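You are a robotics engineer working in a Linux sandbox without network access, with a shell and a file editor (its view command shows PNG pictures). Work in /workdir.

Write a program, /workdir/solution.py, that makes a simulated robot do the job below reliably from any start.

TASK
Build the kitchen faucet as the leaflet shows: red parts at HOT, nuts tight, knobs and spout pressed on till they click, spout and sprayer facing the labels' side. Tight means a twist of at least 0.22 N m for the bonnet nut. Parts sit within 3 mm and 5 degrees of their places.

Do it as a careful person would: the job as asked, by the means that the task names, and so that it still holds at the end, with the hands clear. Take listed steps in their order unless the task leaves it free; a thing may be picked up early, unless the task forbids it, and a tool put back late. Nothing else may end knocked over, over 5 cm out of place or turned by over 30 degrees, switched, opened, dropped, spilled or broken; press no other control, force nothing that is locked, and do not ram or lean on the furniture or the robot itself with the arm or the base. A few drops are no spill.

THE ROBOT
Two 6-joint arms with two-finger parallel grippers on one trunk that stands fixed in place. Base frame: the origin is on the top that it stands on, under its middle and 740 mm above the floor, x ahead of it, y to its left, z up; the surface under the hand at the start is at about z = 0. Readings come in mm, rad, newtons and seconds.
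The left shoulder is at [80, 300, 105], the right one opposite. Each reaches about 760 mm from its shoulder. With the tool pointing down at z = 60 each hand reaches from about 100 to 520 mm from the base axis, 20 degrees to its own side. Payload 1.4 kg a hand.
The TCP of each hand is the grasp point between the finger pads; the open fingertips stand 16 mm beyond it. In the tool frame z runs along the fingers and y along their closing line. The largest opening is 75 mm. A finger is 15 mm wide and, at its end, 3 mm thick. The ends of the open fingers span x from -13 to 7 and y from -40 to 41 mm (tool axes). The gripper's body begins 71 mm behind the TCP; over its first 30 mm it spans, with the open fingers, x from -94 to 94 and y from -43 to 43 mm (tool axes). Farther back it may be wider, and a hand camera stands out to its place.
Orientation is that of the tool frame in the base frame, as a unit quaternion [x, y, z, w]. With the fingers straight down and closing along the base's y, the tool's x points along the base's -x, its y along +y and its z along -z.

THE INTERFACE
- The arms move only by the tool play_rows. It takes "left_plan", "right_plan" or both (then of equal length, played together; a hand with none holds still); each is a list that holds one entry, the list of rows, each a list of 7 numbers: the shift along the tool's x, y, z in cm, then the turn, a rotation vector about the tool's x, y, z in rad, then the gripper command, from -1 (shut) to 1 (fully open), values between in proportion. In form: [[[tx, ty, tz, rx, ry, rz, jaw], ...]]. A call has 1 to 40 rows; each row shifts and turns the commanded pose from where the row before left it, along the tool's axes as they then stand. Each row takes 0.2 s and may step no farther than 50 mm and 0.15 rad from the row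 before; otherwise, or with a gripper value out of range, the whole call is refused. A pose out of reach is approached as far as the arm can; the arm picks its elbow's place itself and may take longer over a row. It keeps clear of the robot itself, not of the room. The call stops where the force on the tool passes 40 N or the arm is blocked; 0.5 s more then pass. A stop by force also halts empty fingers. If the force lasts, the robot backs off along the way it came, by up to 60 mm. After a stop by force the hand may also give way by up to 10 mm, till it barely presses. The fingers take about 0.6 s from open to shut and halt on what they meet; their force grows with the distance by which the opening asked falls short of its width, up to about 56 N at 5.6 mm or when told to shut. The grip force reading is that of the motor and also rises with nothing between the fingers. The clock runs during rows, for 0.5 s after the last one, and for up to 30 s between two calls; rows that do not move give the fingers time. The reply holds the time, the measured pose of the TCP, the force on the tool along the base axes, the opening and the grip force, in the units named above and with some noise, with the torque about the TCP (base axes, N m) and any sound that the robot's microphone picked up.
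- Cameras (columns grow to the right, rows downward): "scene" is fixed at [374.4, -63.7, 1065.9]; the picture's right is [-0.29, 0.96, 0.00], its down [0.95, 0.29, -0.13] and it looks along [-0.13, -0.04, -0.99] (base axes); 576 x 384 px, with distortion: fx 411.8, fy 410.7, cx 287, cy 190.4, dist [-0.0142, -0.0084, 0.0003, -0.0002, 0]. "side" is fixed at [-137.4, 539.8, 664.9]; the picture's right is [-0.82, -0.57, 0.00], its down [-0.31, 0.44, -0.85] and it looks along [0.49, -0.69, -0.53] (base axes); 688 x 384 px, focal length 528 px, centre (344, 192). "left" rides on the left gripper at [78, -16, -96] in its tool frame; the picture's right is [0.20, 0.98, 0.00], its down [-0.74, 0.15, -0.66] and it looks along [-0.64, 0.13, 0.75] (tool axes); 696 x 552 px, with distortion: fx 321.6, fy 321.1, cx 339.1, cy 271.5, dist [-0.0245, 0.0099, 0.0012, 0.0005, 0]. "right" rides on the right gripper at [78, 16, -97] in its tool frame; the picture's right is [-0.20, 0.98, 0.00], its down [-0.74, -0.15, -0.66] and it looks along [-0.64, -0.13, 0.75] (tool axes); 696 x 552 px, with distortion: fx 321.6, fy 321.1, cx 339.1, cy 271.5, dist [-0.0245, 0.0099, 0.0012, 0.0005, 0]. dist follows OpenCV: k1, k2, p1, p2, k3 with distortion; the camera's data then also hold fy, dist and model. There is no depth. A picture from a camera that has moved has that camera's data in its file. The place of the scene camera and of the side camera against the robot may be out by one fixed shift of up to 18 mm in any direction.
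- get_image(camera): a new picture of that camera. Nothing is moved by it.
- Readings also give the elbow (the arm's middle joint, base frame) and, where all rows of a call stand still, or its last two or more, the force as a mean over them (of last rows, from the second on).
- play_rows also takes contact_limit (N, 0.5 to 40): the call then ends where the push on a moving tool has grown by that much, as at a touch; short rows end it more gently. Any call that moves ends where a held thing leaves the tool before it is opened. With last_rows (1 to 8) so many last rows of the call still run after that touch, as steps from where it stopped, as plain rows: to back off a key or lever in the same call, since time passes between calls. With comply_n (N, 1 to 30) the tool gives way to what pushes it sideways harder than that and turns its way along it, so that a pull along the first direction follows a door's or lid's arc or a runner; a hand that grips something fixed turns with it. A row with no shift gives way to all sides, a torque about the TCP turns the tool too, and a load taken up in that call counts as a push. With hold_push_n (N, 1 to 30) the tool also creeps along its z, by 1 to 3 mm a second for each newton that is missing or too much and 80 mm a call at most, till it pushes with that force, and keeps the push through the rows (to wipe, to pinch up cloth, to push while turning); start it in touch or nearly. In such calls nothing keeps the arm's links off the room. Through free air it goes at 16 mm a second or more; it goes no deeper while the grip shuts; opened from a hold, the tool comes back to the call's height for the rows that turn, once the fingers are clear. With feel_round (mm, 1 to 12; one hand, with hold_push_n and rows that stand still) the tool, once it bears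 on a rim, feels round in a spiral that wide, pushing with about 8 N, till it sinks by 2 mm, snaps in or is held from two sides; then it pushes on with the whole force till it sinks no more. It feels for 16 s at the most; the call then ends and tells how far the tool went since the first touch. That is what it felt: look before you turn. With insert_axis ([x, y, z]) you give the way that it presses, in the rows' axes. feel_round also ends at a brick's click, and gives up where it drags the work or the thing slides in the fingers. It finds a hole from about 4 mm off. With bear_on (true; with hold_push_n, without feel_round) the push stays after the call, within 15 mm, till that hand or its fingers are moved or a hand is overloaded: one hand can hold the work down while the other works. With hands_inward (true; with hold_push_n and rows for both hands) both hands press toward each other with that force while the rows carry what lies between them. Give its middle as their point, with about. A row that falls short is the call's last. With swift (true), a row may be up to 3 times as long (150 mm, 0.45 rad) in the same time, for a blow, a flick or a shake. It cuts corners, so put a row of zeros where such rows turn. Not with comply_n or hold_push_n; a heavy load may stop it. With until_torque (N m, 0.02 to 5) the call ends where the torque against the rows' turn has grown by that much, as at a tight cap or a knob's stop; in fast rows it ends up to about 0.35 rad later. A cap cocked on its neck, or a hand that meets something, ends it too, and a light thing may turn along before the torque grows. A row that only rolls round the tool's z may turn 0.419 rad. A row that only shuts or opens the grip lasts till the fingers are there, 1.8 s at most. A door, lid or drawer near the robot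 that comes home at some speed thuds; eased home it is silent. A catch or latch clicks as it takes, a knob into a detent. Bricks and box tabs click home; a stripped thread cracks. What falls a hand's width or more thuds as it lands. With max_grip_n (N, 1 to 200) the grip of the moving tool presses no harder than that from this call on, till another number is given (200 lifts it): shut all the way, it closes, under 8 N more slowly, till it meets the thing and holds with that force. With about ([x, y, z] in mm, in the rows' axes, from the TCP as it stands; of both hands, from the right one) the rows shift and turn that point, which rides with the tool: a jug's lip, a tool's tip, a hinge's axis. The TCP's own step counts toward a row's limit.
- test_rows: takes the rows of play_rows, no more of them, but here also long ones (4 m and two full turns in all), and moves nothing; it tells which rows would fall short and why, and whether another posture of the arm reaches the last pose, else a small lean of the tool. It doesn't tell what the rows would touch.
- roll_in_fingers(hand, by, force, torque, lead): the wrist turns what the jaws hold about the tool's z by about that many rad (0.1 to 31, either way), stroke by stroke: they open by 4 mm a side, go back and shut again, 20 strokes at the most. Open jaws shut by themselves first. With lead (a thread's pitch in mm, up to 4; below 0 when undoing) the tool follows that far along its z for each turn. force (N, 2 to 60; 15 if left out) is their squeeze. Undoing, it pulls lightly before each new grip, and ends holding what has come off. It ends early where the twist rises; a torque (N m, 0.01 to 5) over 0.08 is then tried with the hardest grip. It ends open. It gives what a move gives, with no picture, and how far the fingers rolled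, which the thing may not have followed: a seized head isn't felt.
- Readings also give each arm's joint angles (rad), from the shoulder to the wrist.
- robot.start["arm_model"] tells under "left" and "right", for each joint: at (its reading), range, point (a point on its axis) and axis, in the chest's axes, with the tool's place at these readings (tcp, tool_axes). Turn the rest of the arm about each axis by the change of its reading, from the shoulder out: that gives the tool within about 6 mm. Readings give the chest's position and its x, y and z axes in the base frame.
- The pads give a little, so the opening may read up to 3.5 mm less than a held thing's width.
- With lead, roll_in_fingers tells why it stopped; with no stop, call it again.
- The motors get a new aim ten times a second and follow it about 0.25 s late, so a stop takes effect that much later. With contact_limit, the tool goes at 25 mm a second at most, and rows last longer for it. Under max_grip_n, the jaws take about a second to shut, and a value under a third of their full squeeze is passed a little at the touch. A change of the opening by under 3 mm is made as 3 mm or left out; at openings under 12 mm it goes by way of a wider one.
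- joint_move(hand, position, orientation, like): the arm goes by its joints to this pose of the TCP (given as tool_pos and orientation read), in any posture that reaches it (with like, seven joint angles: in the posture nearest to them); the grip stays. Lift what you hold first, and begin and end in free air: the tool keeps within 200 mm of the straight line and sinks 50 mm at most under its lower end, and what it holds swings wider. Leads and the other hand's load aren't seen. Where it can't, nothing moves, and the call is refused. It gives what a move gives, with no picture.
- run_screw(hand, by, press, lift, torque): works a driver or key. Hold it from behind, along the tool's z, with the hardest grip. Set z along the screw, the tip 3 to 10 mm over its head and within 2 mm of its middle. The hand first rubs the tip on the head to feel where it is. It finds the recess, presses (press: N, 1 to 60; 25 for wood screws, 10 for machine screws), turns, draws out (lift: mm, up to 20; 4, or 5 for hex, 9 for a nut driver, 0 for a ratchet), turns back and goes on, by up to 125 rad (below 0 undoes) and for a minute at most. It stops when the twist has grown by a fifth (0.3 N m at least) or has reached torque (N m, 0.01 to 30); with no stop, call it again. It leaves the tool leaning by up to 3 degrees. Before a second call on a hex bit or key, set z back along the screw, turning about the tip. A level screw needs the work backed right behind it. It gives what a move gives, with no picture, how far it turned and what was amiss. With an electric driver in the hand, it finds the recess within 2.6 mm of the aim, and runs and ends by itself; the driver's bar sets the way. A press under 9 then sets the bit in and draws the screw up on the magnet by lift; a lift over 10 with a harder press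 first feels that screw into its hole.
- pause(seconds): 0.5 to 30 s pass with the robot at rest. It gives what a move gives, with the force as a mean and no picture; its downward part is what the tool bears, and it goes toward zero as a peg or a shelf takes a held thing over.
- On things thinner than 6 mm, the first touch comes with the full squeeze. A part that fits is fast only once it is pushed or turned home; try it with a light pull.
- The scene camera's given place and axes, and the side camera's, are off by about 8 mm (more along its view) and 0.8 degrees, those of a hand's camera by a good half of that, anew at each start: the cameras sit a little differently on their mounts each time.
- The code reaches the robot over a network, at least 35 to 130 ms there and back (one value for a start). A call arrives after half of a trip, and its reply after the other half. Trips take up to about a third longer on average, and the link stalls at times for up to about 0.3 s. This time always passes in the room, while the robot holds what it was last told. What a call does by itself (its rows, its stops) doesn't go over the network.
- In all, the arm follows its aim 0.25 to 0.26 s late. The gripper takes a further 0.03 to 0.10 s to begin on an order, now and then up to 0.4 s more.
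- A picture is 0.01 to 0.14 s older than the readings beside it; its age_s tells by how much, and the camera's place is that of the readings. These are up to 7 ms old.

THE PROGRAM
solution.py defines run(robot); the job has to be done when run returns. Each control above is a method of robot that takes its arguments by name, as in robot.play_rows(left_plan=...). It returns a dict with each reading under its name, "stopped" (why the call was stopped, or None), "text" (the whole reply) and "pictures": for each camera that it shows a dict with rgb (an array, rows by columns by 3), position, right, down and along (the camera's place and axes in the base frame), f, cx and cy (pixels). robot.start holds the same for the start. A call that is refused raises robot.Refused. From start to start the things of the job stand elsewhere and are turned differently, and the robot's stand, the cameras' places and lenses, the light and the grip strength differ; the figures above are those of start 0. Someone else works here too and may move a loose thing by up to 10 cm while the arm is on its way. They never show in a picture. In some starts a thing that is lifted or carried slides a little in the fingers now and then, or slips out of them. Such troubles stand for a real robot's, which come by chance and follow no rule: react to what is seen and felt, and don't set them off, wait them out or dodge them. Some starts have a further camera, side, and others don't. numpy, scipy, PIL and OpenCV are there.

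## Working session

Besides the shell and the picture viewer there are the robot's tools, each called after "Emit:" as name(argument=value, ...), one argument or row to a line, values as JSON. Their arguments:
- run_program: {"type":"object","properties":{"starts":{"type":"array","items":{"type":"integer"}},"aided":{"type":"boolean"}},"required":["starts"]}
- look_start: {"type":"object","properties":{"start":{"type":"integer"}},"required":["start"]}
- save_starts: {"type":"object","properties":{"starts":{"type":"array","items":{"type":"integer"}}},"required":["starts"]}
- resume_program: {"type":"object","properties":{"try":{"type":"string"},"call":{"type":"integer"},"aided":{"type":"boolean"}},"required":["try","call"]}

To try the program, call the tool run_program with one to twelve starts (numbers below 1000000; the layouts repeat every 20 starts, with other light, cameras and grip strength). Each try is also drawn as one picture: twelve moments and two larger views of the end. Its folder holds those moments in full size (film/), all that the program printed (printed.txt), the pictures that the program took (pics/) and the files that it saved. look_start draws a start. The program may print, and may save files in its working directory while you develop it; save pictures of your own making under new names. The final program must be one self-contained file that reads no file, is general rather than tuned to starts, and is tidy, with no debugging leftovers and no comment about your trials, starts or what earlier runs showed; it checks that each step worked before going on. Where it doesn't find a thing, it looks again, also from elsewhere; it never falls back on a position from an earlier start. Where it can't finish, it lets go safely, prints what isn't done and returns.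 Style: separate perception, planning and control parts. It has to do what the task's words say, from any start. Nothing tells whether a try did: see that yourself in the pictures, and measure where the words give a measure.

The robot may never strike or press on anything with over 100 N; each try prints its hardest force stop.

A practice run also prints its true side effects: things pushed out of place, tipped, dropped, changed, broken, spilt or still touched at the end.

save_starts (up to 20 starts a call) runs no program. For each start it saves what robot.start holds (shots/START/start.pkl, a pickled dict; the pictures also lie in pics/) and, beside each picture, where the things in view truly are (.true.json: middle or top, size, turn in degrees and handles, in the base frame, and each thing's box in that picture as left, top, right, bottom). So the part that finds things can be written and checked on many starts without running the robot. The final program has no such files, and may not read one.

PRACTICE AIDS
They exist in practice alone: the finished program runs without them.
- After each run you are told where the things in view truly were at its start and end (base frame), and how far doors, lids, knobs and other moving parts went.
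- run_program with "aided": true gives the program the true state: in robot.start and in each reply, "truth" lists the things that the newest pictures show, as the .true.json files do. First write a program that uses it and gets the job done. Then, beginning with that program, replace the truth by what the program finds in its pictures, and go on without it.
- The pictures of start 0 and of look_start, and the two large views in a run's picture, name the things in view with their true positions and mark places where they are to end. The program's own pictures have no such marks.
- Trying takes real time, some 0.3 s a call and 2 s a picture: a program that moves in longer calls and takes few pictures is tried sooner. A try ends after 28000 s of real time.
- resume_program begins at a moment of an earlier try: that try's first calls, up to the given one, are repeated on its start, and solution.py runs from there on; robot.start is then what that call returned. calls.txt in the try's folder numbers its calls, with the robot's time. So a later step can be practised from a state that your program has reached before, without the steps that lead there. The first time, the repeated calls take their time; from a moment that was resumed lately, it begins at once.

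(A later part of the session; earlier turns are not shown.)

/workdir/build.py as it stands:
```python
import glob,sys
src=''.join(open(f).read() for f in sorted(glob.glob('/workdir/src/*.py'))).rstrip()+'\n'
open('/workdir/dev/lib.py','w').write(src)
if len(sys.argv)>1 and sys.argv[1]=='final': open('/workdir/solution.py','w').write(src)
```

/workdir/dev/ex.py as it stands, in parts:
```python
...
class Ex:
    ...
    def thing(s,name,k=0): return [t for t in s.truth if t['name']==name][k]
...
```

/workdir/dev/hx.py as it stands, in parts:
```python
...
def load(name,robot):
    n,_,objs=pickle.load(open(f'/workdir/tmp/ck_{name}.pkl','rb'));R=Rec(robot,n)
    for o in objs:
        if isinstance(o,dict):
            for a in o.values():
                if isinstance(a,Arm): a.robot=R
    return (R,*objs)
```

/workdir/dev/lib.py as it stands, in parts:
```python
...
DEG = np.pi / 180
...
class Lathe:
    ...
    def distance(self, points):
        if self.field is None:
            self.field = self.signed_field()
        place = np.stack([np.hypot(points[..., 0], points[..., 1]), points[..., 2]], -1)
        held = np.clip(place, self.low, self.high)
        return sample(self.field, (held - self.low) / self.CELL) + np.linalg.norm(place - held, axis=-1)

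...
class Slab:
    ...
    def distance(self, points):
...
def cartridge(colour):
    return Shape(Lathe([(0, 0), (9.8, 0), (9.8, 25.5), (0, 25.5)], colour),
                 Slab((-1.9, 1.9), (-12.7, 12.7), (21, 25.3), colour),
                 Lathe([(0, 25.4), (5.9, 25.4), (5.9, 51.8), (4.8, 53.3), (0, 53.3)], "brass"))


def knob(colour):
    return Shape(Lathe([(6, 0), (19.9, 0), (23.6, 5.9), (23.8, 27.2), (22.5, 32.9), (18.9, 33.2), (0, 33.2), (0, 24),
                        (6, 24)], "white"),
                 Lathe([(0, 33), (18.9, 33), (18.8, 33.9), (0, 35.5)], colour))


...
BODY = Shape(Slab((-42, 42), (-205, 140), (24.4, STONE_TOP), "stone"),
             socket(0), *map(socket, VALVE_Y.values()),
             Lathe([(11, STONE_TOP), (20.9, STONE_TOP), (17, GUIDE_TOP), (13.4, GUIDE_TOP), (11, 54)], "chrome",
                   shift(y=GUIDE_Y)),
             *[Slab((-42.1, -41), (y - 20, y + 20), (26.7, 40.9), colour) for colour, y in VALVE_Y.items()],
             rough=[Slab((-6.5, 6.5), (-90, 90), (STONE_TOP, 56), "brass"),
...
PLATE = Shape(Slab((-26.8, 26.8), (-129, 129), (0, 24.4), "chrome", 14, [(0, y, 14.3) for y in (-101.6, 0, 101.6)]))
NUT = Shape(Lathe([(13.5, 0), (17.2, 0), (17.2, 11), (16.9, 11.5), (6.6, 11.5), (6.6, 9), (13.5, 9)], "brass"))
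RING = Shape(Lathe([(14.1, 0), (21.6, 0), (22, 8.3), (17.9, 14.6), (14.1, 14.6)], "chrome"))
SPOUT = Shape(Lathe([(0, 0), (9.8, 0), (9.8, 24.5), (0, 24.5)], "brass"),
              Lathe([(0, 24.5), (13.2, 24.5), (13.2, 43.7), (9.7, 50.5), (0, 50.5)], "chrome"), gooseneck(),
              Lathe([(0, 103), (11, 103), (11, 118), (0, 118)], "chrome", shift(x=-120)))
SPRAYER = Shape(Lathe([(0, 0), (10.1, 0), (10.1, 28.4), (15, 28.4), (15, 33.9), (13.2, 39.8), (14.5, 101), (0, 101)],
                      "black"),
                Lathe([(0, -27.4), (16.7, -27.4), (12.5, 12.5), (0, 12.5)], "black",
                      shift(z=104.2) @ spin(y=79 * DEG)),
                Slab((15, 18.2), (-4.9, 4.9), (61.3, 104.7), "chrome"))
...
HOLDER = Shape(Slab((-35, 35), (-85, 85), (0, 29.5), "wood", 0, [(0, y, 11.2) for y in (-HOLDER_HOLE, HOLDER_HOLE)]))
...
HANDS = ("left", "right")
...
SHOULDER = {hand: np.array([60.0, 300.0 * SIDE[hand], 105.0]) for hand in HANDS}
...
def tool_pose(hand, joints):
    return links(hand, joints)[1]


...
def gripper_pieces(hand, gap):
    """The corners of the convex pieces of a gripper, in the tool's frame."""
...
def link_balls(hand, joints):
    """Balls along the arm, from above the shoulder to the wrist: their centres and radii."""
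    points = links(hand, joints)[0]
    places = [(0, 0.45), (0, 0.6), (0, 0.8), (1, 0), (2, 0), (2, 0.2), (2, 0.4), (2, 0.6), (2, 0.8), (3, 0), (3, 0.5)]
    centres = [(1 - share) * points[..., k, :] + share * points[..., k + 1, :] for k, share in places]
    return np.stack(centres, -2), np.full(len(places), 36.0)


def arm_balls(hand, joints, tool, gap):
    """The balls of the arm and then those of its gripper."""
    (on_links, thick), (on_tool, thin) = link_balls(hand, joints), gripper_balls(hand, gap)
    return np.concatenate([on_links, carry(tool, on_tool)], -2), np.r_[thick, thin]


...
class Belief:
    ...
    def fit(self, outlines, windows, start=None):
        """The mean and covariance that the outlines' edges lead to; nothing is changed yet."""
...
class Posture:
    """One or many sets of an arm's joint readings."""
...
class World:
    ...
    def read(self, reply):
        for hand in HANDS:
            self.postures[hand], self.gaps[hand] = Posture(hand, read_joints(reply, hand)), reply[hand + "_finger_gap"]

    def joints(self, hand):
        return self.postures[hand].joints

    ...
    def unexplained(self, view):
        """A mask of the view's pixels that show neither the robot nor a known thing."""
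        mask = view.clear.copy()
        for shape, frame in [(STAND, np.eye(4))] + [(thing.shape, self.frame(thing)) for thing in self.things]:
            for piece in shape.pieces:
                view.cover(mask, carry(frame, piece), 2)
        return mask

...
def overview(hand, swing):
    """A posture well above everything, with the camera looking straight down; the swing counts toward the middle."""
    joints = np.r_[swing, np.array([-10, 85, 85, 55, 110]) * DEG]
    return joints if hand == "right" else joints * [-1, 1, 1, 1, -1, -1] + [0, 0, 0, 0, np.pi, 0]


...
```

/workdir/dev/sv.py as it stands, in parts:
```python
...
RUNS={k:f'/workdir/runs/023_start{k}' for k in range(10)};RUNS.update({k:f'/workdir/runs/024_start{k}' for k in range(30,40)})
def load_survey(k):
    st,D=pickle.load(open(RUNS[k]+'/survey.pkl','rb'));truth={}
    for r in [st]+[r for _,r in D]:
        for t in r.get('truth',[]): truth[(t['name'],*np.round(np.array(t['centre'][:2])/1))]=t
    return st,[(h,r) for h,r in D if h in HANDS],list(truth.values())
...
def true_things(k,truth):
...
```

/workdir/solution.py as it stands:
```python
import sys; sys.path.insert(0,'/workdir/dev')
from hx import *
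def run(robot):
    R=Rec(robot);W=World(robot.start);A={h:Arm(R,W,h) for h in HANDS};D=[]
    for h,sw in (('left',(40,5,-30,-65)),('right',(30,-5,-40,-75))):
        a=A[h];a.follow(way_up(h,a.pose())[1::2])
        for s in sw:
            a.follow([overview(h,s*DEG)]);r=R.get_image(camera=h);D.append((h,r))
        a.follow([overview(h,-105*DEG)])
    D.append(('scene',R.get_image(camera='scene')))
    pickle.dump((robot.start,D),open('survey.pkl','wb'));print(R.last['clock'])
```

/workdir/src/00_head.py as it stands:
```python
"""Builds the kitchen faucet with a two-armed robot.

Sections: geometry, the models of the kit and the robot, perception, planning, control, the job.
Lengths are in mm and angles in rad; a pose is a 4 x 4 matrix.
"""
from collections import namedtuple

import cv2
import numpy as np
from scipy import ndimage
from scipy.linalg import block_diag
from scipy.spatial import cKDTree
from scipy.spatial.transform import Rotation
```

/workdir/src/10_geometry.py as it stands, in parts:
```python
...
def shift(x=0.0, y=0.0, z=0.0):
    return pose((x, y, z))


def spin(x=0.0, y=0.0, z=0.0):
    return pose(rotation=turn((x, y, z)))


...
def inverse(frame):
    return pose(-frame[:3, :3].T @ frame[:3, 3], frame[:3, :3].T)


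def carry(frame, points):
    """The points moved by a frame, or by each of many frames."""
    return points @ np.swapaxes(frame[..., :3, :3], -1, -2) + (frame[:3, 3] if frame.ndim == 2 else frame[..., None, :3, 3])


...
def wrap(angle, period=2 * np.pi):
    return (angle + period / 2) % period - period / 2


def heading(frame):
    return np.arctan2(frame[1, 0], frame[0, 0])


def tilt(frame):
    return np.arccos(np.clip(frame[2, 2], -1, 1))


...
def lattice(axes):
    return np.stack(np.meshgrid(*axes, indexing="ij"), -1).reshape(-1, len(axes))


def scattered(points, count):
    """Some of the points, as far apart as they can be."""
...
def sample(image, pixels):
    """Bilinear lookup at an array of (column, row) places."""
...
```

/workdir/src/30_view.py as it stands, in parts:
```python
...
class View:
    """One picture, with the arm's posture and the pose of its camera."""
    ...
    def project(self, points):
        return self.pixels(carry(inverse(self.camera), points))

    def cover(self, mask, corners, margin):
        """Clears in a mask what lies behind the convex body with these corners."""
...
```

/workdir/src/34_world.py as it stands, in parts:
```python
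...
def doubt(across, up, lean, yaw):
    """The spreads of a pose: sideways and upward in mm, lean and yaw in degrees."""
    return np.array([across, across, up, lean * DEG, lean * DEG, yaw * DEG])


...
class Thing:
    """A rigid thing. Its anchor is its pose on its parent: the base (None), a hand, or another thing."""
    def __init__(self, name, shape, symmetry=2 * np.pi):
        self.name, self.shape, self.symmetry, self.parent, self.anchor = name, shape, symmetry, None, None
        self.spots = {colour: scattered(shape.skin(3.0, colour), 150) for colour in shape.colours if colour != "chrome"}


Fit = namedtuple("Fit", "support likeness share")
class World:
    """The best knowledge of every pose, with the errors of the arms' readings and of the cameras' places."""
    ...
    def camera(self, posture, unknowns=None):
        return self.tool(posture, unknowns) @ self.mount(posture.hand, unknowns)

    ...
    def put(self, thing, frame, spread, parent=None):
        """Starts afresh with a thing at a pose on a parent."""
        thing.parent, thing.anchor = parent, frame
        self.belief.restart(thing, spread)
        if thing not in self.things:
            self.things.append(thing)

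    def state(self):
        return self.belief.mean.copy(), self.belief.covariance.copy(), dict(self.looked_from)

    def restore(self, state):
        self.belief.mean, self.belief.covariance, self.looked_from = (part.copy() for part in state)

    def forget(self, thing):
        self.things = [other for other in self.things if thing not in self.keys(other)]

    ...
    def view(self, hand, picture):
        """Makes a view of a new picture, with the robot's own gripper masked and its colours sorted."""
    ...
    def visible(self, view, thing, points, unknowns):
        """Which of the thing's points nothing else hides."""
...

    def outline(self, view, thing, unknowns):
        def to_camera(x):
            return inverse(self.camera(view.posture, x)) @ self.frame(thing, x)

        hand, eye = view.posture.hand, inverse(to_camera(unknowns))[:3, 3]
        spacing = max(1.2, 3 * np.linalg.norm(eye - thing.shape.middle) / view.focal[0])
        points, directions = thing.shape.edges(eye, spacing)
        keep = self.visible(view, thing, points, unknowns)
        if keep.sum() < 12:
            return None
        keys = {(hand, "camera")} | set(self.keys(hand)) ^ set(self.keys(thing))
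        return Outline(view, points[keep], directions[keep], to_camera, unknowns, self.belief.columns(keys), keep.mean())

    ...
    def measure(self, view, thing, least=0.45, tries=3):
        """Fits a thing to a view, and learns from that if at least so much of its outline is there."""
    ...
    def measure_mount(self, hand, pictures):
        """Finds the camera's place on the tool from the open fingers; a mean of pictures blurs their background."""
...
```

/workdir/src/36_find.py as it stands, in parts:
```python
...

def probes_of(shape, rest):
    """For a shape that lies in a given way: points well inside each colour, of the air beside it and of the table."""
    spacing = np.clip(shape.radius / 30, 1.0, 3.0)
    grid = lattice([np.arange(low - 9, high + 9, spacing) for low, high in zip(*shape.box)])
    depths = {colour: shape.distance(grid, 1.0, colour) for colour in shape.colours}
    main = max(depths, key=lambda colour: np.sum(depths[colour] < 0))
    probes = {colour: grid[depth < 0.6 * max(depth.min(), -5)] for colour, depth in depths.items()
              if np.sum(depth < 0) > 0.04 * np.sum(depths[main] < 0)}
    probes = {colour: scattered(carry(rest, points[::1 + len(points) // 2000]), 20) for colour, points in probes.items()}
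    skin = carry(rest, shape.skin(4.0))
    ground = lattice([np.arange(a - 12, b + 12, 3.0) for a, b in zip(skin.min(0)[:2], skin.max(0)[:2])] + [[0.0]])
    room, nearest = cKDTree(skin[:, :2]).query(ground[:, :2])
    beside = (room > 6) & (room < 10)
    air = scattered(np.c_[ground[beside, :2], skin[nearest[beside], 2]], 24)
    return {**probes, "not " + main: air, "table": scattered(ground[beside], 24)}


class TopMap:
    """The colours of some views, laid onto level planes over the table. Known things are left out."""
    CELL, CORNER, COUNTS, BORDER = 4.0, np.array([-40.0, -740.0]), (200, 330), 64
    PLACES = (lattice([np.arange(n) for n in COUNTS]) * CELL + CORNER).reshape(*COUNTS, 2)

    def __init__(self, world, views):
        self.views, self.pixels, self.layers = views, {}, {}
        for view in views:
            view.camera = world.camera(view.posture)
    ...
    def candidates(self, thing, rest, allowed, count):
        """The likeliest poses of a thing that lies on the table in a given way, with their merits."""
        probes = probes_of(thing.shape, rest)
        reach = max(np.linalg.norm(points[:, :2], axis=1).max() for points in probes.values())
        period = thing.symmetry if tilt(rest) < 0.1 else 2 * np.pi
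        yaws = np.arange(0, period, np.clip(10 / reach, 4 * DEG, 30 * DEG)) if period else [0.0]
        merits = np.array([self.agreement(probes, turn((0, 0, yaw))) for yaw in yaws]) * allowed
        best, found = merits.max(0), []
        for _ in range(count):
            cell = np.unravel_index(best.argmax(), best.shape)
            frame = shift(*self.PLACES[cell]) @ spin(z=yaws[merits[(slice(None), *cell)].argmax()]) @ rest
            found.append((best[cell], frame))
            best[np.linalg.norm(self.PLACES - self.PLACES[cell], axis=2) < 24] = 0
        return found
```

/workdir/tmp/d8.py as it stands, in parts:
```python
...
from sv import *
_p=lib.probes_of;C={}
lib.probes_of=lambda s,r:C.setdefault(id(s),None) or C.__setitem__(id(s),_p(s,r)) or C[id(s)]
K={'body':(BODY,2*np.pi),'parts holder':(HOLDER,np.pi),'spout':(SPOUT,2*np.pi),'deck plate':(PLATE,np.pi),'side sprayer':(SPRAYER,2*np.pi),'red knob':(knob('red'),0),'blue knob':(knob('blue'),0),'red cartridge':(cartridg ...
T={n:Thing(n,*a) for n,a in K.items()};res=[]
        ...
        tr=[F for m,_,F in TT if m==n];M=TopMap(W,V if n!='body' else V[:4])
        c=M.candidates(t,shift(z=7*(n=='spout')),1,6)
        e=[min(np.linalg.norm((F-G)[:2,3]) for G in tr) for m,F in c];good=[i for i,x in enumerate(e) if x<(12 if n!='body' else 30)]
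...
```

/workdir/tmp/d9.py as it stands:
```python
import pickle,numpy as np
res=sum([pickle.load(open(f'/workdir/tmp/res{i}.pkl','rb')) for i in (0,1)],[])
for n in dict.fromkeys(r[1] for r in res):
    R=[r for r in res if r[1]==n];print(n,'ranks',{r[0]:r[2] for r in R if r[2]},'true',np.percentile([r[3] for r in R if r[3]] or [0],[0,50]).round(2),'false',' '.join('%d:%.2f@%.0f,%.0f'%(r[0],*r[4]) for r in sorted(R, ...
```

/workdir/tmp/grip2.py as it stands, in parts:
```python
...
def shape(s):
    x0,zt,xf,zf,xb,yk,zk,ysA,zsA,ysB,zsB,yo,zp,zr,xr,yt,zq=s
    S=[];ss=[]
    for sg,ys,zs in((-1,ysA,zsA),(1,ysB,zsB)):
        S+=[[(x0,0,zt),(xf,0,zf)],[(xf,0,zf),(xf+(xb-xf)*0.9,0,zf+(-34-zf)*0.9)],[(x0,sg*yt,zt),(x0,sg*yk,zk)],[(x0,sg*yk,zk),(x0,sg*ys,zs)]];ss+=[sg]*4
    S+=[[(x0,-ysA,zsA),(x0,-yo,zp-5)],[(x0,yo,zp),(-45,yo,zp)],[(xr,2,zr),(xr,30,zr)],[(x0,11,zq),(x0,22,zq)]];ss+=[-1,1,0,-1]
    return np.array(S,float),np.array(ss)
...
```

View /workdir/tmp/a.png

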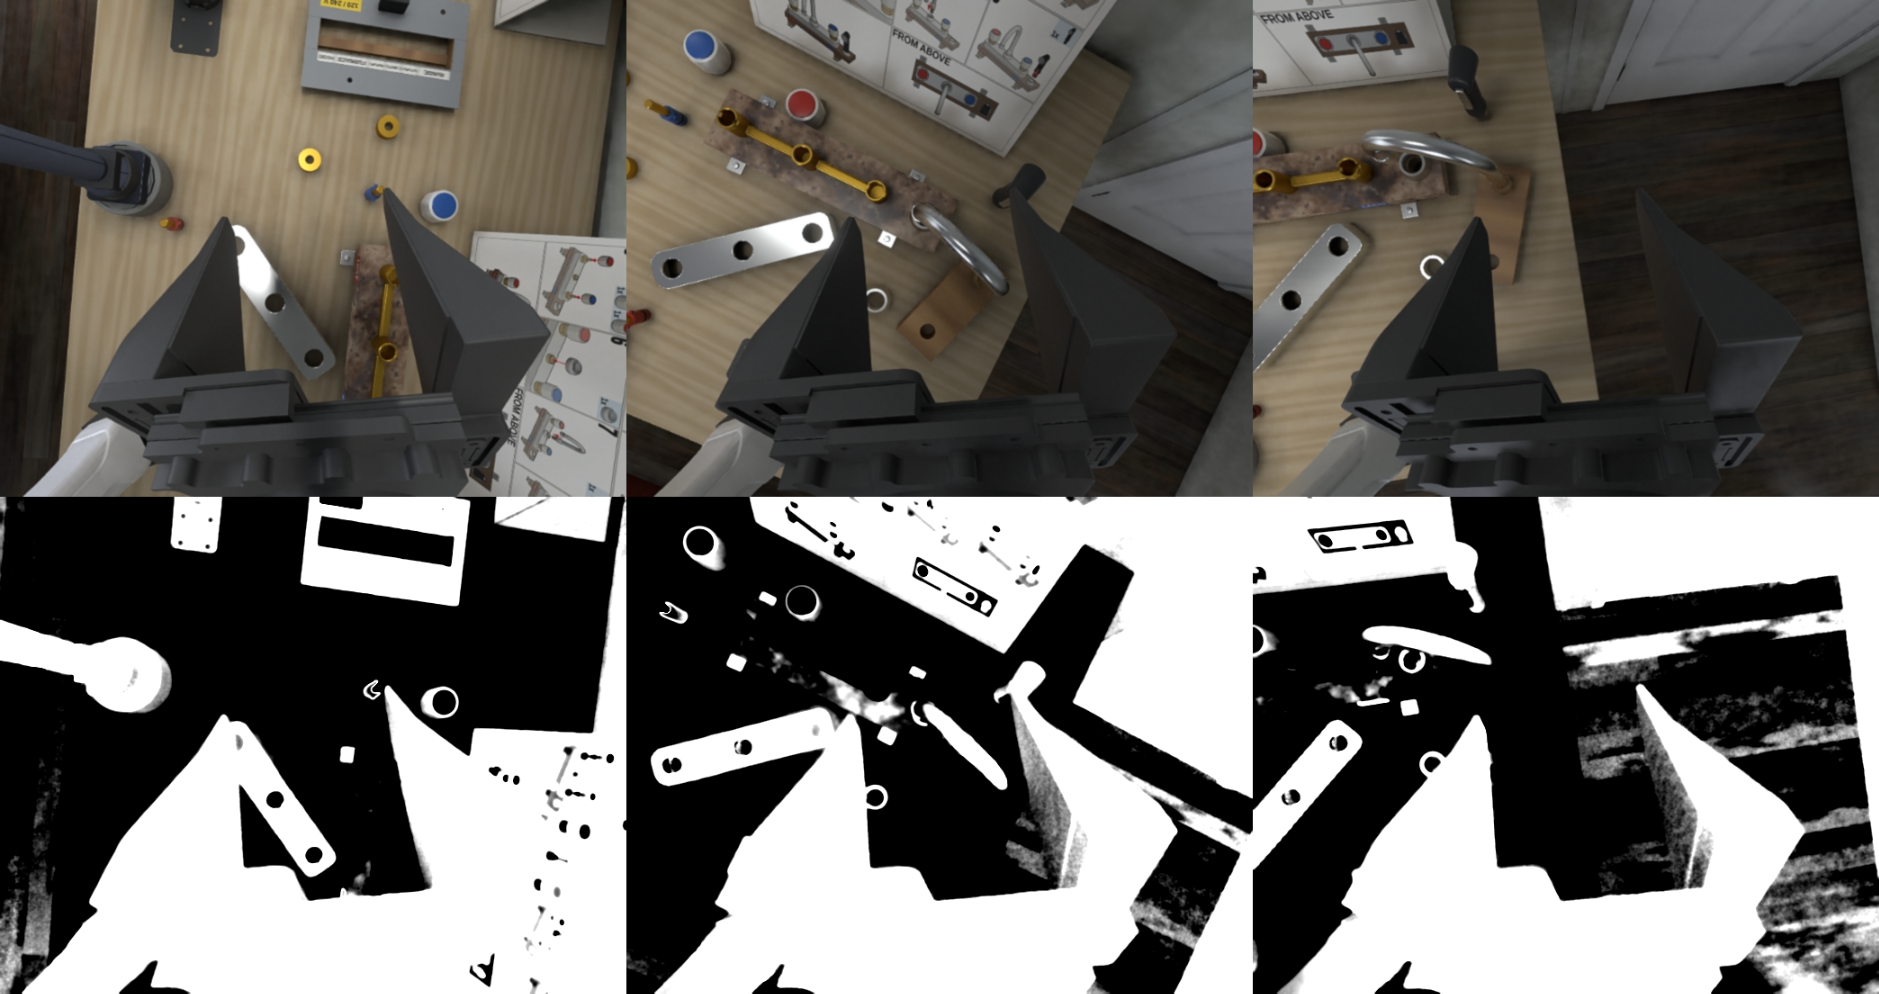

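```bash
cd /workdir && python3 - <<'EOF'
import re
s=open('src/36_find.py').read()
a=s.index('def probes_of');b=s.index('class TopMap')
s=s[:a]+'''@functools.cache
def probes_of(shape, rest):
    """For a shape that lies in a given way: points of each colour seen from above, of the air and table beside it."""
    rest, skin = rest.frame, carry(rest.frame, shape.skin(4.0))
    spacing, low, high = np.clip(shape.radius / 30, 1.0, 3.0), skin.min(0), skin.max(0)
    axes = [np.arange(a - 1, b + 1, spacing) for a, b in zip(low, high)]
    grid = lattice(axes).reshape(-1, len(axes[2]), 3)
    depths = np.array([shape.distance(carry(inverse(rest), grid), 1.0, colour) for colour in shape.colours])
    tops = np.max((depths < 0) * np.arange(1, len(axes[2]) + 1), 2)
    on_top = (tops == tops.max(0)) & (tops > 0)
    probes = {}
    for colour, depth, columns in zip(shape.colours, depths, on_top):
        if columns.sum() > 0.1 * on_top.sum():
            deep = grid[columns][depth[columns] < 0.6 * max(depth[columns].min(), -5)]
            probes[colour] = scattered(deep[::1 + len(deep) // 2000], 20)
    ground = lattice([np.arange(a - 12, b + 12, 3.0) for a, b in zip(low[:2], high[:2])] + [[0.0]])
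    room, nearest = cKDTree(skin[:, :2]).query(ground[:, :2])
    beside = (room > 6) & (room < 10)
    air = scattered(np.c_[ground[beside, :2], skin[nearest[beside], 2]], 24)
    return {**probes, "not " + shape.colours[on_top.sum(1).argmax()]: air, "table": scattered(ground[beside], 24)}


'''+s[b:]
s=s.replace('''        reach = max(np.linalg.norm(points[:, :2], axis=1).max() for points in probes.values())
        period = thing.symmetry if tilt(rest) < 0.1 else 2 * np.pi
''','''        reach = max(np.linalg.norm(points[:, :2], axis=1).max() for points in probes.values())
        period = thing.symmetry if tilt(rest.frame) < 0.1 else 2 * np.pi
''').replace("@ rest\n","@ rest.frame\n")
open('src/36_find.py','w').write(s)
s=open('src/00_head.py').read()
s=s.replace('from collections import namedtuple','import functools\nfrom collections import namedtuple')
open('src/00_head.py','w').write(s)
s=open('src/20_kit.py').read()
s+='''

class Rest:
    """A way for a shape to lie on the table."""

    def __init__(self, frame):
        self.frame = frame


UPRIGHT = Rest(np.eye(4))
'''
open('src/20_kit.py','w').write(s)
s=open('tmp/d8.py').read()
s=s.replace("_p=lib.probes_of;C={}\nlib.probes_of=lambda s,r:C.setdefault(id(s),None) or C.__setitem__(id(s),_p(s,r)) or C[id(s)]\n","").replace("shift(z=7*(n=='spout'))","UPRIGHT")
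open('tmp/d8.py','w').write(s)
EOF
python3 build.py; export OMP_NUM_THREADS=1 OPENBLAS_NUM_THREADS=1; python3 tmp/d8.py 0 >tmp/o0 2>&1 & python3 tmp/d8.py 1 > tmp/o1 2>&1; wait; cat tmp/o0 tmp/o1; echo; python3 tmp/d9.py
```

```text
0 7.2; 2 7.0; 4 6.7; 6 7.5; 8 7.1; 30 6.6; 32 7.5; 34 7.0; 36 7.7; 38 7.4; 1 7.2; 3 7.0; 5 6.9; 7 6.5; 9 6.9; 31 7.1; 33 6.8; 35 6.9; 37 6.9; 39 6.9; 
body ranks {32: 2} true [0.62 0.73] false 38:0.77@372,-128 8:0.76@384,-72 32:0.74@388,60
parts holder ranks {4: 9, 6: 9, 35: 1} true [0.73 0.79] false 1:0.79@348,-476 30:0.78@332,-440 38:0.77@448,-356
spout ranks {0: 9, 2: 9, 4: 9, 6: 9, 8: 9, 30: 9, 32: 9, 34: 9, 36: 9, 38: 9, 1: 9, 3: 9, 5: 9, 7: 9, 9: 9, 31: 9, 33: 9, 35: 9, 37: 9, 39: 9} true [0. 0.] false 30:0.81@372,-400 9:0.81@444,-376 0:0.80@452,-460
deck plate ranks {4: 2} true [0.79 0.88] false 38:0.84@240,-88 36:0.83@256,84 30:0.83@204,-168
side sprayer ranks {4: 5, 6: 9, 8: 1, 34: 1, 38: 2, 5: 1, 9: 3, 37: 2, 39: 9} true [0.7  0.78] false 37:0.77@132,-496 7:0.77@332,-668 33:0.76@632,268
red knob ranks {} true [0.65 0.81] false 30:0.58@512,448 39:0.58@564,392 0:0.57@564,396
blue knob ranks {} true [0.83 0.87] false 32:0.56@724,116 6:0.55@564,476 35:0.55@676,504
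red cartridge ranks {} true [0.57 0.84] false 35:0.48@680,528 32:0.45@156,228 0:0.45@220,476
blue cartridge ranks {} true [0.51 0.73] false 32:0.45@156,228 1:0.45@228,-32 30:0.45@296,68
bonnet nut ranks {} true [0.91 0.97] false 0:0.76@212,480 7:0.74@220,464 33:0.72@164,532
spout ring ranks {4: 9, 30: 9, 7: 9, 35: 4} true [0.68 0.78] false 32:0.71@528,508 35:0.71@188,268 0:0.71@240,164
```

```bash
cd /workdir && python3 - <<'EOF'
s=open('src/34_world.py').read()
s=s.replace('''        self.spots = {colour: scattered(shape.skin(3.0, colour), 150) for colour in shape.colours if colour != "chrome"}
''','''        self.spots = {colour: scattered(shape.skin(3.0, colour), 150) for colour in shape.colours if colour != "chrome"}
        self.points = scattered(shape.skin(3.0), int(min(40 + shape.radius, 200)))
''')
s=s.replace('''    def outline(self, view, thing, unknowns):''','''    def sight(self, view, thing):
        """The share of a thing that a view should show."""
        return self.visible(view, thing, thing.points[:30], self.belief.mean).mean()

    def outline(self, view, thing, unknowns):''')
open('src/34_world.py','w').write(s)
s=open('src/36_find.py').read()
s+='''

class Trial:
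    """A guess at a thing's pose, and what has come of fitting it to views."""

    def __init__(self, world, thing, frame, spread, parent, views):
        self.world, self.thing, self.frame, self.fits = world, thing, frame, []
        world.put(thing, frame, spread, parent)
        middle = carry(world.frame(thing), thing.shape.middle)
        worth = [world.sight(view, thing) ** 2 / np.linalg.norm(view.camera[:3, 3] - middle) for view in views]
        self.views = [views[k] for k in np.argsort(worth)[::-1] if worth[k] > 0]
        self.state = world.state()

    def adopt(self):
        self.thing.anchor = self.frame
        self.world.restore(self.state)

    def advance(self, tries):
        if len(self.fits) < len(self.views):
            self.adopt()
            self.fits.append(self.world.measure(self.views[len(self.fits)], self.thing, 0.3, tries))
            self.state = self.world.state()

    def merit(self):
        weights = np.array([fit.share ** 2 for fit in self.fits])
        return (weights @ [fit.support + 0.5 * fit.likeness for fit in self.fits] + 0.1) / (weights.sum() + 0.2)


def locate(world, thing, frames, spread, views, least, parent=None):
    """Puts a thing at whichever pose fits the views best, dropping the worse ones view by view. Gives its merit."""
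    world.put(thing, np.eye(4), spread, parent)
    before, trials = world.state(), []
    for frame in frames:
        trials.append(Trial(world, thing, frame, spread, parent, views))
    for keep, tries in ((len(trials), 2), (len(trials) // 3 + 2, 2), (3, 2), (2, 2)):
        trials = trials[:keep]
        for trial in trials:
            trial.advance(tries)
        trials.sort(key=Trial.merit, reverse=True)
    locate.last = trials
    if trials and trials[0].merit() >= least:
        trials[0].adopt()
        return trials[0].merit()
    world.restore(before)
    world.forget(thing)
    return 0.0
'''
open('src/36_find.py','w').write(s)
EOF
python3 build.py; cat > tmp/d11.py <<'EOF'
import sys;sys.path.insert(0,'/workdir/dev')
from sv import *
K={'body':(BODY,2*np.pi),'parts holder':(HOLDER,np.pi),'spout':(SPOUT,2*np.pi),'deck plate':(PLATE,np.pi),'red knob':(knob('red'),0),'blue knob':(knob('blue'),0),'side sprayer':(SPRAYER,2*np.pi),'red cartridge':(cartridge('red'),np.pi),'blue cartridge':(cartridge('blue'),np.pi),'bonnet nut':(NUT,0),'bonnet nut2':(NUT,0),'spout ring':(RING,0)}
T={n:Thing(n,*a) for n,a in K.items()};res=[]
PL=TopMap.PLACES;allowed=(np.min([np.linalg.norm(PL-SHOULDER[h][:2],axis=2) for h in HANDS],0)<640)&(PL[...,0]>0)
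for k in list(RUNS)[int(sys.argv[1])::2]:
    st,D,truth=load_survey(k);W=World(st);t0=time.time();TT=true_things(k,truth)
    [W.measure_mount(h,[r['pictures'][h] for g,r in D if g==h]) for h in HANDS]
    V=[]
    for h,r in D: W.read(r) if h+'_joint angles' in r else None;V.append(W.view(h,r['pictures'][h]))
    for n,t in T.items():
        t1=time.time();tr=[F for m,_,F in TT if m==n.rstrip('2')];M=TopMap(W,V);sp=doubt(6,.05,.05,5)
        c=[F for m,F in M.candidates(t,UPRIGHT,allowed,5)] if n!='spout' else []
        if n=='body': c=c[:3]+[F@shift(y=-65)@spin(z=np.pi) for F in c[:2]];sp=doubt(15,.05,.05,4)
        if n in('spout','side sprayer'):
            if n!='spout': c=[F@spin(z=a*np.pi/2) for F in c for a in range(4)]
            if T['parts holder'] in W.things:
                H=W.frame(T['parts holder']);holes=[H@shift(y=y,z=6.5) for y in (-55,55)]
                if T['spout'] in W.things: holes=[h for h in holes if np.linalg.norm((h-W.frame(T['spout']))[:2,3])>30]
                c+=[h@spin(z=a*np.pi/2) for h in holes for a in range(4)]
            sp=doubt(5,.5,.05,25 if n!='spout' else 8)
        if 'cart' in n: sp=doubt(6,.05,.05,30)
        m=locate(W,t,c,sp,V,0.3)
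        if m:
            F=W.frame(t);G=min(tr,key=lambda G:np.linalg.norm((F-G)[:2,3]));e=np.linalg.norm((F-G)[:2,3]);a=wrap(heading(F)-heading(G),t.symmetry)/DEG if t.symmetry else 0
        else: e=999;a=0
        others=[x.merit() for x in locate.last if min(np.linalg.norm((x.frame-G)[:2,3]) for G in tr)>45]
        res.append((k,n,m,e,a,max(others,default=0),time.time()-t1))
    print(k,round(time.time()-t0,1),end='; ',flush=True)
pickle.dump(res,open(f'tmp/res{sys.argv[1]}.pkl','wb'))
EOF
cat > tmp/d12.py <<'EOF'
import pickle,numpy as np
res=sum([pickle.load(open(f'/workdir/tmp/res{i}.pkl','rb')) for i in (0,1)],[])
for n in dict.fromkeys(r[1] for r in res):
    R=[r for r in res if r[1]==n];ok=[r for r in R if r[3]<10]
    print(n,'| lost',{r[0]:(round(float(r[2]),2),int(r[3])) for r in R if r[3]>=10},'| merit',np.percentile([r[2] for r in ok],[0,10,50]).round(2),'err',np.percentile([r[3] for r in ok],[50,100]).round(1),'yaw',{r[0]:int(r[4]) for r in ok if abs(r[4])>8} if 'cart' not in n else '','false',np.round(max(r[5] for r in R),2),'t',np.round(np.mean([r[6] for r in R]),1))
EOF
export OMP_NUM_THREADS=1 OPENBLAS_NUM_THREADS=1; python3 tmp/d11.py 0 >tmp/o0 2>&1 & python3 tmp/d11.py 1 > tmp/o1 2>&1; wait; cat tmp/o0 tmp/o1; echo; python3 tmp/d12.py
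```

```text
0 15.1; 2 14.9; 4 13.7; 6 13.9; 8 15.6; 30 14.2; 32 15.2; 34 13.0; 36 10.5; 38 9.9; 1 15.5; 3 16.0; 5 13.4; 7 13.9; 9 14.7; 31 15.0; 33 14.7; 35 12.9; 37 10.5; 39 9.7; 
body | lost {} | merit [0.94 0.96 1.03] err [1.9 8. ] yaw {} false 1.05 t 2.3
parts holder | lost {2: (1.01, 10), 31: (0.86, 12)} | merit [0.71 0.79 0.96] err [3.2 7.8] yaw {} false 0 t 0.9
spout | lost {2: (0.8, 12), 6: (0.75, 111)} | merit [0.67 0.75 0.91] err [2.8 6.6] yaw {32: -76} false 0.75 t 1.2
deck plate | lost {} | merit [0.94 1.01 1.08] err [2.  8.2] yaw {} false 0.91 t 1.0
red knob | lost {} | merit [1.07 1.14 1.2 ] err [2.8 8.5] yaw {} false 0.64 t 0.8
blue knob | lost {} | merit [0.95 1.19 1.24] err [2.7 9.8] yaw {} false 0.61 t 0.8
side sprayer | lost {6: (0.65, 879), 3: (0.86, 13)} | merit [0.79 0.92 1.08] err [3.8 8.3] yaw {30: 9} false 0.87 t 2.7
red cartridge | lost {} | merit [0.85 0.87 0.98] err [1.7 9.2] yaw  false 0.97 t 0.8
blue cartridge | lost {} | merit [0.72 0.79 0.9 ] err [ 2.1 10. ] yaw  false 0.8 t 0.7
bonnet nut | lost {31: (1.29, 10)} | merit [1.09 1.27 1.29] err [1.8 7.5] yaw {} false 0 t 0.6
bonnet nut2 | lost {} | merit [1.09 1.19 1.27] err [2.2 9.4] yaw {} false 0 t 0.6
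spout ring | lost {30: (0.58, 353), 3: (0.74, 19), 7: (0.56, 808)} | merit [0.77 0.85 0.95] err [2.8 9.1] yaw {} false 0.66 t 0.6
```

```bash
cd /workdir && cat > tmp/d13.py <<'EOF'
import sys;sys.path.insert(0,'/workdir/dev')
from sv import *
ims=[]
for k,name in ((30,'spout ring'),(7,'spout ring'),(3,'spout ring'),(32,'spout')):
    st,D,truth=load_survey(k);W=World(st);TT=true_things(k,truth)
    [W.measure_mount(h,[r['pictures'][h] for g,r in D if g==h]) for h in HANDS]
    V=[]
    for h,r in D: W.read(r) if h+'_joint angles' in r else None;V.append(W.view(h,r['pictures'][h]))
    n,sh,F=[x for x in TT if x[0]==name][0];t=Thing(n,sh);W.put(t,F,doubt(5,.05,.05,4))
    print(k,F[:2,3],[round(W.sight(v,t),1) for v in V])
    row=[]
    for v in V[4:]:
        u=v.project(carry(F,sh.middle));s=1 if name=='spout' else 2
        row.append(cv2.warpAffine(v.rgb[...,::-1].astype(np.uint8),np.array([[s,0,130-s*u[0]],[0,s,130-s*u[1]]],float),(260,260)))
    ims.append(np.hstack(row))
cv2.imwrite('tmp/a.png',cv2.convertScaleAbs(np.vstack(ims),alpha=1.3))
EOF
python3 tmp/d13.py
```

```text
30 [ 129. -224.] [np.float64(1.0), np.float64(1.0), np.float64(0.0), np.float64(0.0), np.float64(0.0), np.float64(0.0), np.float64(0.1), np.float64(0.2)]
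7 [  73. -462.] [np.float64(0.0), np.float64(0.0), np.float64(0.0), np.float64(0.0), np.float64(0.0), np.float64(0.0), np.float64(0.0), np.float64(0.5)]
3 [ 195. -291.] [np.float64(1.0), np.float64(0.0), np.float64(0.0), np.float64(0.0), np.float64(0.4), np.float64(0.6), np.float64(0.0), np.float64(0.6)]
32 [ 343.79 -248.79] [np.float64(0.9), np.float64(0.0), np.float64(0.0), np.float64(0.0), np.float64(0.3), np.float64(1.0), np.float64(1.0), np.float64(0.5)]
```

View /workdir/tmp/a.png

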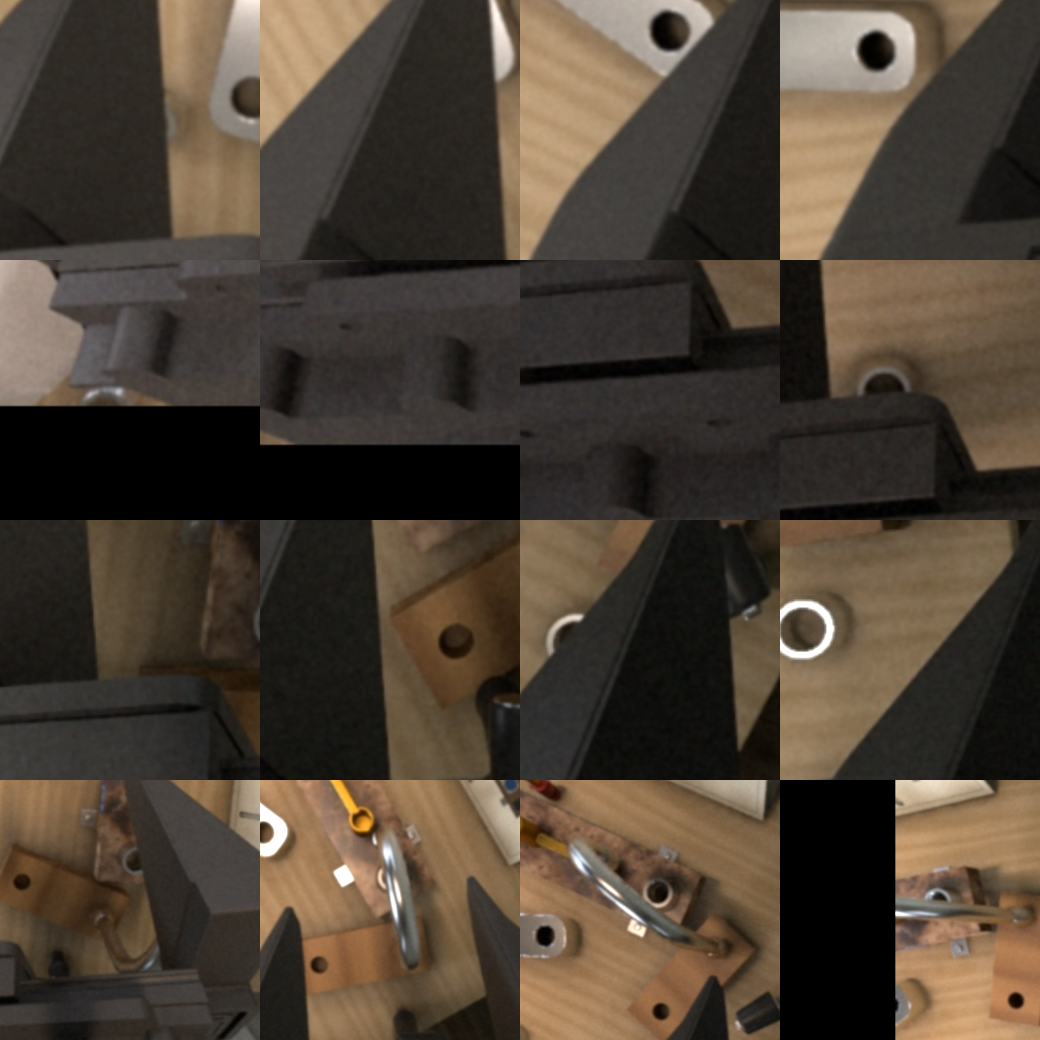

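```bash
cd /workdir && cat > tmp/cov2.py <<'EOF'
import sys;sys.path.insert(0,'/workdir/dev')
from sv import *
st,D,truth=load_survey(0);W=World(st);pic=st['pictures']['right']
G=lattice([np.arange(20.,640,10),np.arange(-680.,420,10),[15.]]);shp=(62,110)
def ov(hand,s,flip):
    j=overview(hand,s*DEG)
    return j*[1,1,1,1,-1,-1]+[0,0,0,0,np.pi,0] if flip else j
def seen(hand,j):
    for h in HANDS: W.postures[h]=Posture(h,j if h==hand else overview(h,-105*DEG));W.gaps[h]=75
    v=View(pic,W.postures[hand],W.camera(W.postures[hand]))
    for piece in gripper_pieces(hand,75): v.cover(v.clear,carry(W.frame(hand),piece),3)
    for o in HANDS:
        c,r=link_balls(o,W.joints(o)) if o==hand else arm_balls(o,W.joints(o),W.frame(o),75)
        for a,b in zip(c[r>10],r[r>10]): v.cover(v.clear,a+(b+10)*BALL,1)
    m=cv2.erode(W.unexplained(v),np.ones((25,25),np.uint8))
    return (sample(m,v.project(G))>0)&(np.linalg.norm(G-v.camera[:3,3],axis=1)<620)
def show(sets):
    ims=[]
    for S in sets:
        n=sum(seen(h,ov(h,s,f)).astype(int) for h,s,f in S).reshape(shp)
        pal=np.array([[0,0,0],[0,0,255],[0,200,255],[0,255,0],[255,200,0]],np.uint8);im=cv2.resize(pal[np.minimum(n,4)][::-1,::-1],None,fx=6,fy=6,interpolation=0)
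        for h in HANDS: cv2.circle(im,(int((420-SHOULDER[h][1])*.6),int((640-60)*.6)),22,(255,255,255),2)
        ims.append(np.pad(im,((4,4),(4,4),(0,0)),constant_values=128))
    cv2.imwrite('tmp/a.png',np.vstack([np.hstack(ims[:2]),np.hstack(ims[2:])]))
L=lambda *s,f=0:[('left',x,f) for x in s];R=lambda *s,f=0:[('right',x,f) for x in s]
show([L(40,5,-30,-65)+R(30,-5,-40,-75),L(40,5,-30,-65,-105)+R(30,0,-30,-55,-80,-105,-135),L(40,5,-30,-65,-105)+R(30,-5,-40,-75,-105)+R(30,-10,f=1),L(40,5,-30,-65,-105)+R(30,-5,-40,-75,-105)+R(50,10,-30,f=1)+L(30,f=1)])
EOF
python3 tmp/cov2.py
```

```text
(no output)
```

View /workdir/tmp/a.png

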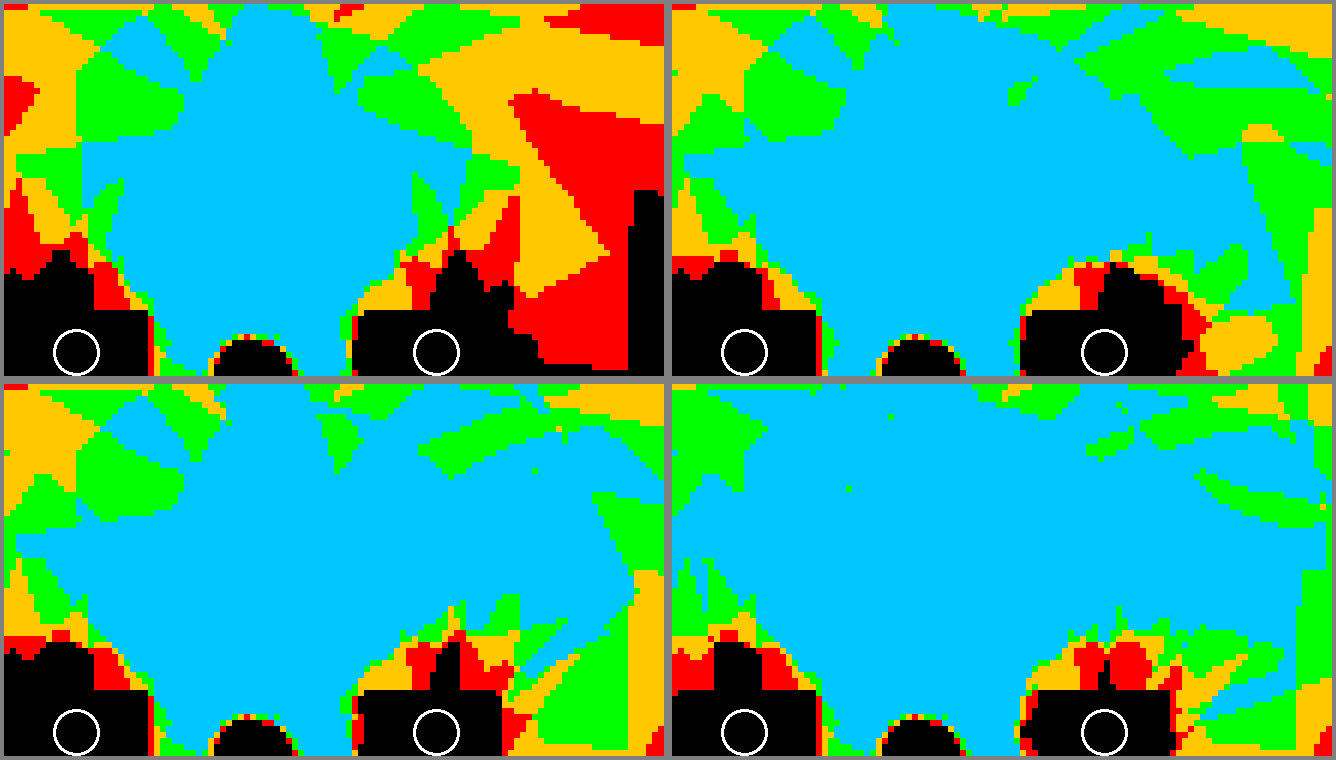

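```bash
cd /workdir && sed -i 's/^show(\[L(40,5,-30,-65)+.*$//' tmp/cov2.py && cat > tmp/cov3.py <<'EOF'
exec(open('/workdir/tmp/cov2.py').read())
rng=np.random.default_rng(0);d=G-SHOULDER['right'];r=np.hypot(d[:,0],d[:,1])
zone=(r>60)&(r<200)&(G[:,0]>110);res=[]
for i in range(900):
    j=np.array([rng.choice([-90,-75,-60,-45,-30,-15,0]),rng.choice([-25,-10,5]),rng.choice([70,85,100]),85,rng.choice([15,25,35,45,55]),rng.choice([70,85,100,115])])*DEG
    c,rad=arm_balls('right',j,tool_pose('right',j),75)
    low=(c[:,2]-rad)[11:].min()
    if low<275: continue
    s=seen('right',j);cam=W.camera(W.postures['right'])
    dn=np.linalg.norm(G-cam[:3,3],axis=1)
    res.append((s[zone].mean().round(2),(j/DEG).round().tolist(),round(low),cam[:3,3].round(),cam[:3,2].round(2)))
res.sort(key=lambda x:-x[0])
for x in res[:12]: print(*x)
EOF
python3 tmp/cov3.py
```

```text
0.63 [0.0, -25.0, 85.0, 85.0, 45.0, 70.0] 333 [ 150. -165.  472.] [ 0.65  0.07 -0.76]
0.63 [0.0, -10.0, 70.0, 85.0, 55.0, 85.0] 348 [ 256. -159.  493.] [ 0.51 -0.1  -0.86]
0.62 [-15.0, -10.0, 85.0, 85.0, 45.0, 70.0] 286 [ 272. -218.  442.] [ 0.43 -0.04 -0.9 ]
0.62 [0.0, -25.0, 70.0, 85.0, 55.0, 85.0] 392 [ 148. -159.  526.] [ 0.71 -0.1  -0.69]
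0.62 [-15.0, -10.0, 85.0, 85.0, 45.0, 70.0] 286 [ 272. -218.  442.] [ 0.43 -0.04 -0.9 ]
0.61 [-30.0, -25.0, 85.0, 85.0, 55.0, 70.0] 318 [ 219. -233.  453.] [ 0.51 -0.4  -0.76]
0.56 [0.0, -25.0, 70.0, 85.0, 45.0, 85.0] 396 [ 129. -163.  541.] [ 0.71  0.07 -0.7 ]
0.56 [-90.0, -10.0, 85.0, 85.0, 55.0, 100.0] 287 [ 193. -555.  437.] [-0.05 -0.09 -0.99]
0.56 [0.0, -25.0, 70.0, 85.0, 45.0, 85.0] 396 [ 129. -163.  541.] [ 0.71  0.07 -0.7 ]
0.56 [0.0, -25.0, 70.0, 85.0, 45.0, 85.0] 396 [ 129. -163.  541.] [ 0.71  0.07 -0.7 ]
0.52 [-15.0, -25.0, 70.0, 85.0, 45.0, 85.0] 396 [ 162. -187.  542.] [ 0.71 -0.11 -0.7 ]
0.52 [-15.0, -25.0, 70.0, 85.0, 45.0, 85.0] 396 [ 162. -187.  542.] [ 0.71 -0.11 -0.7 ]
```

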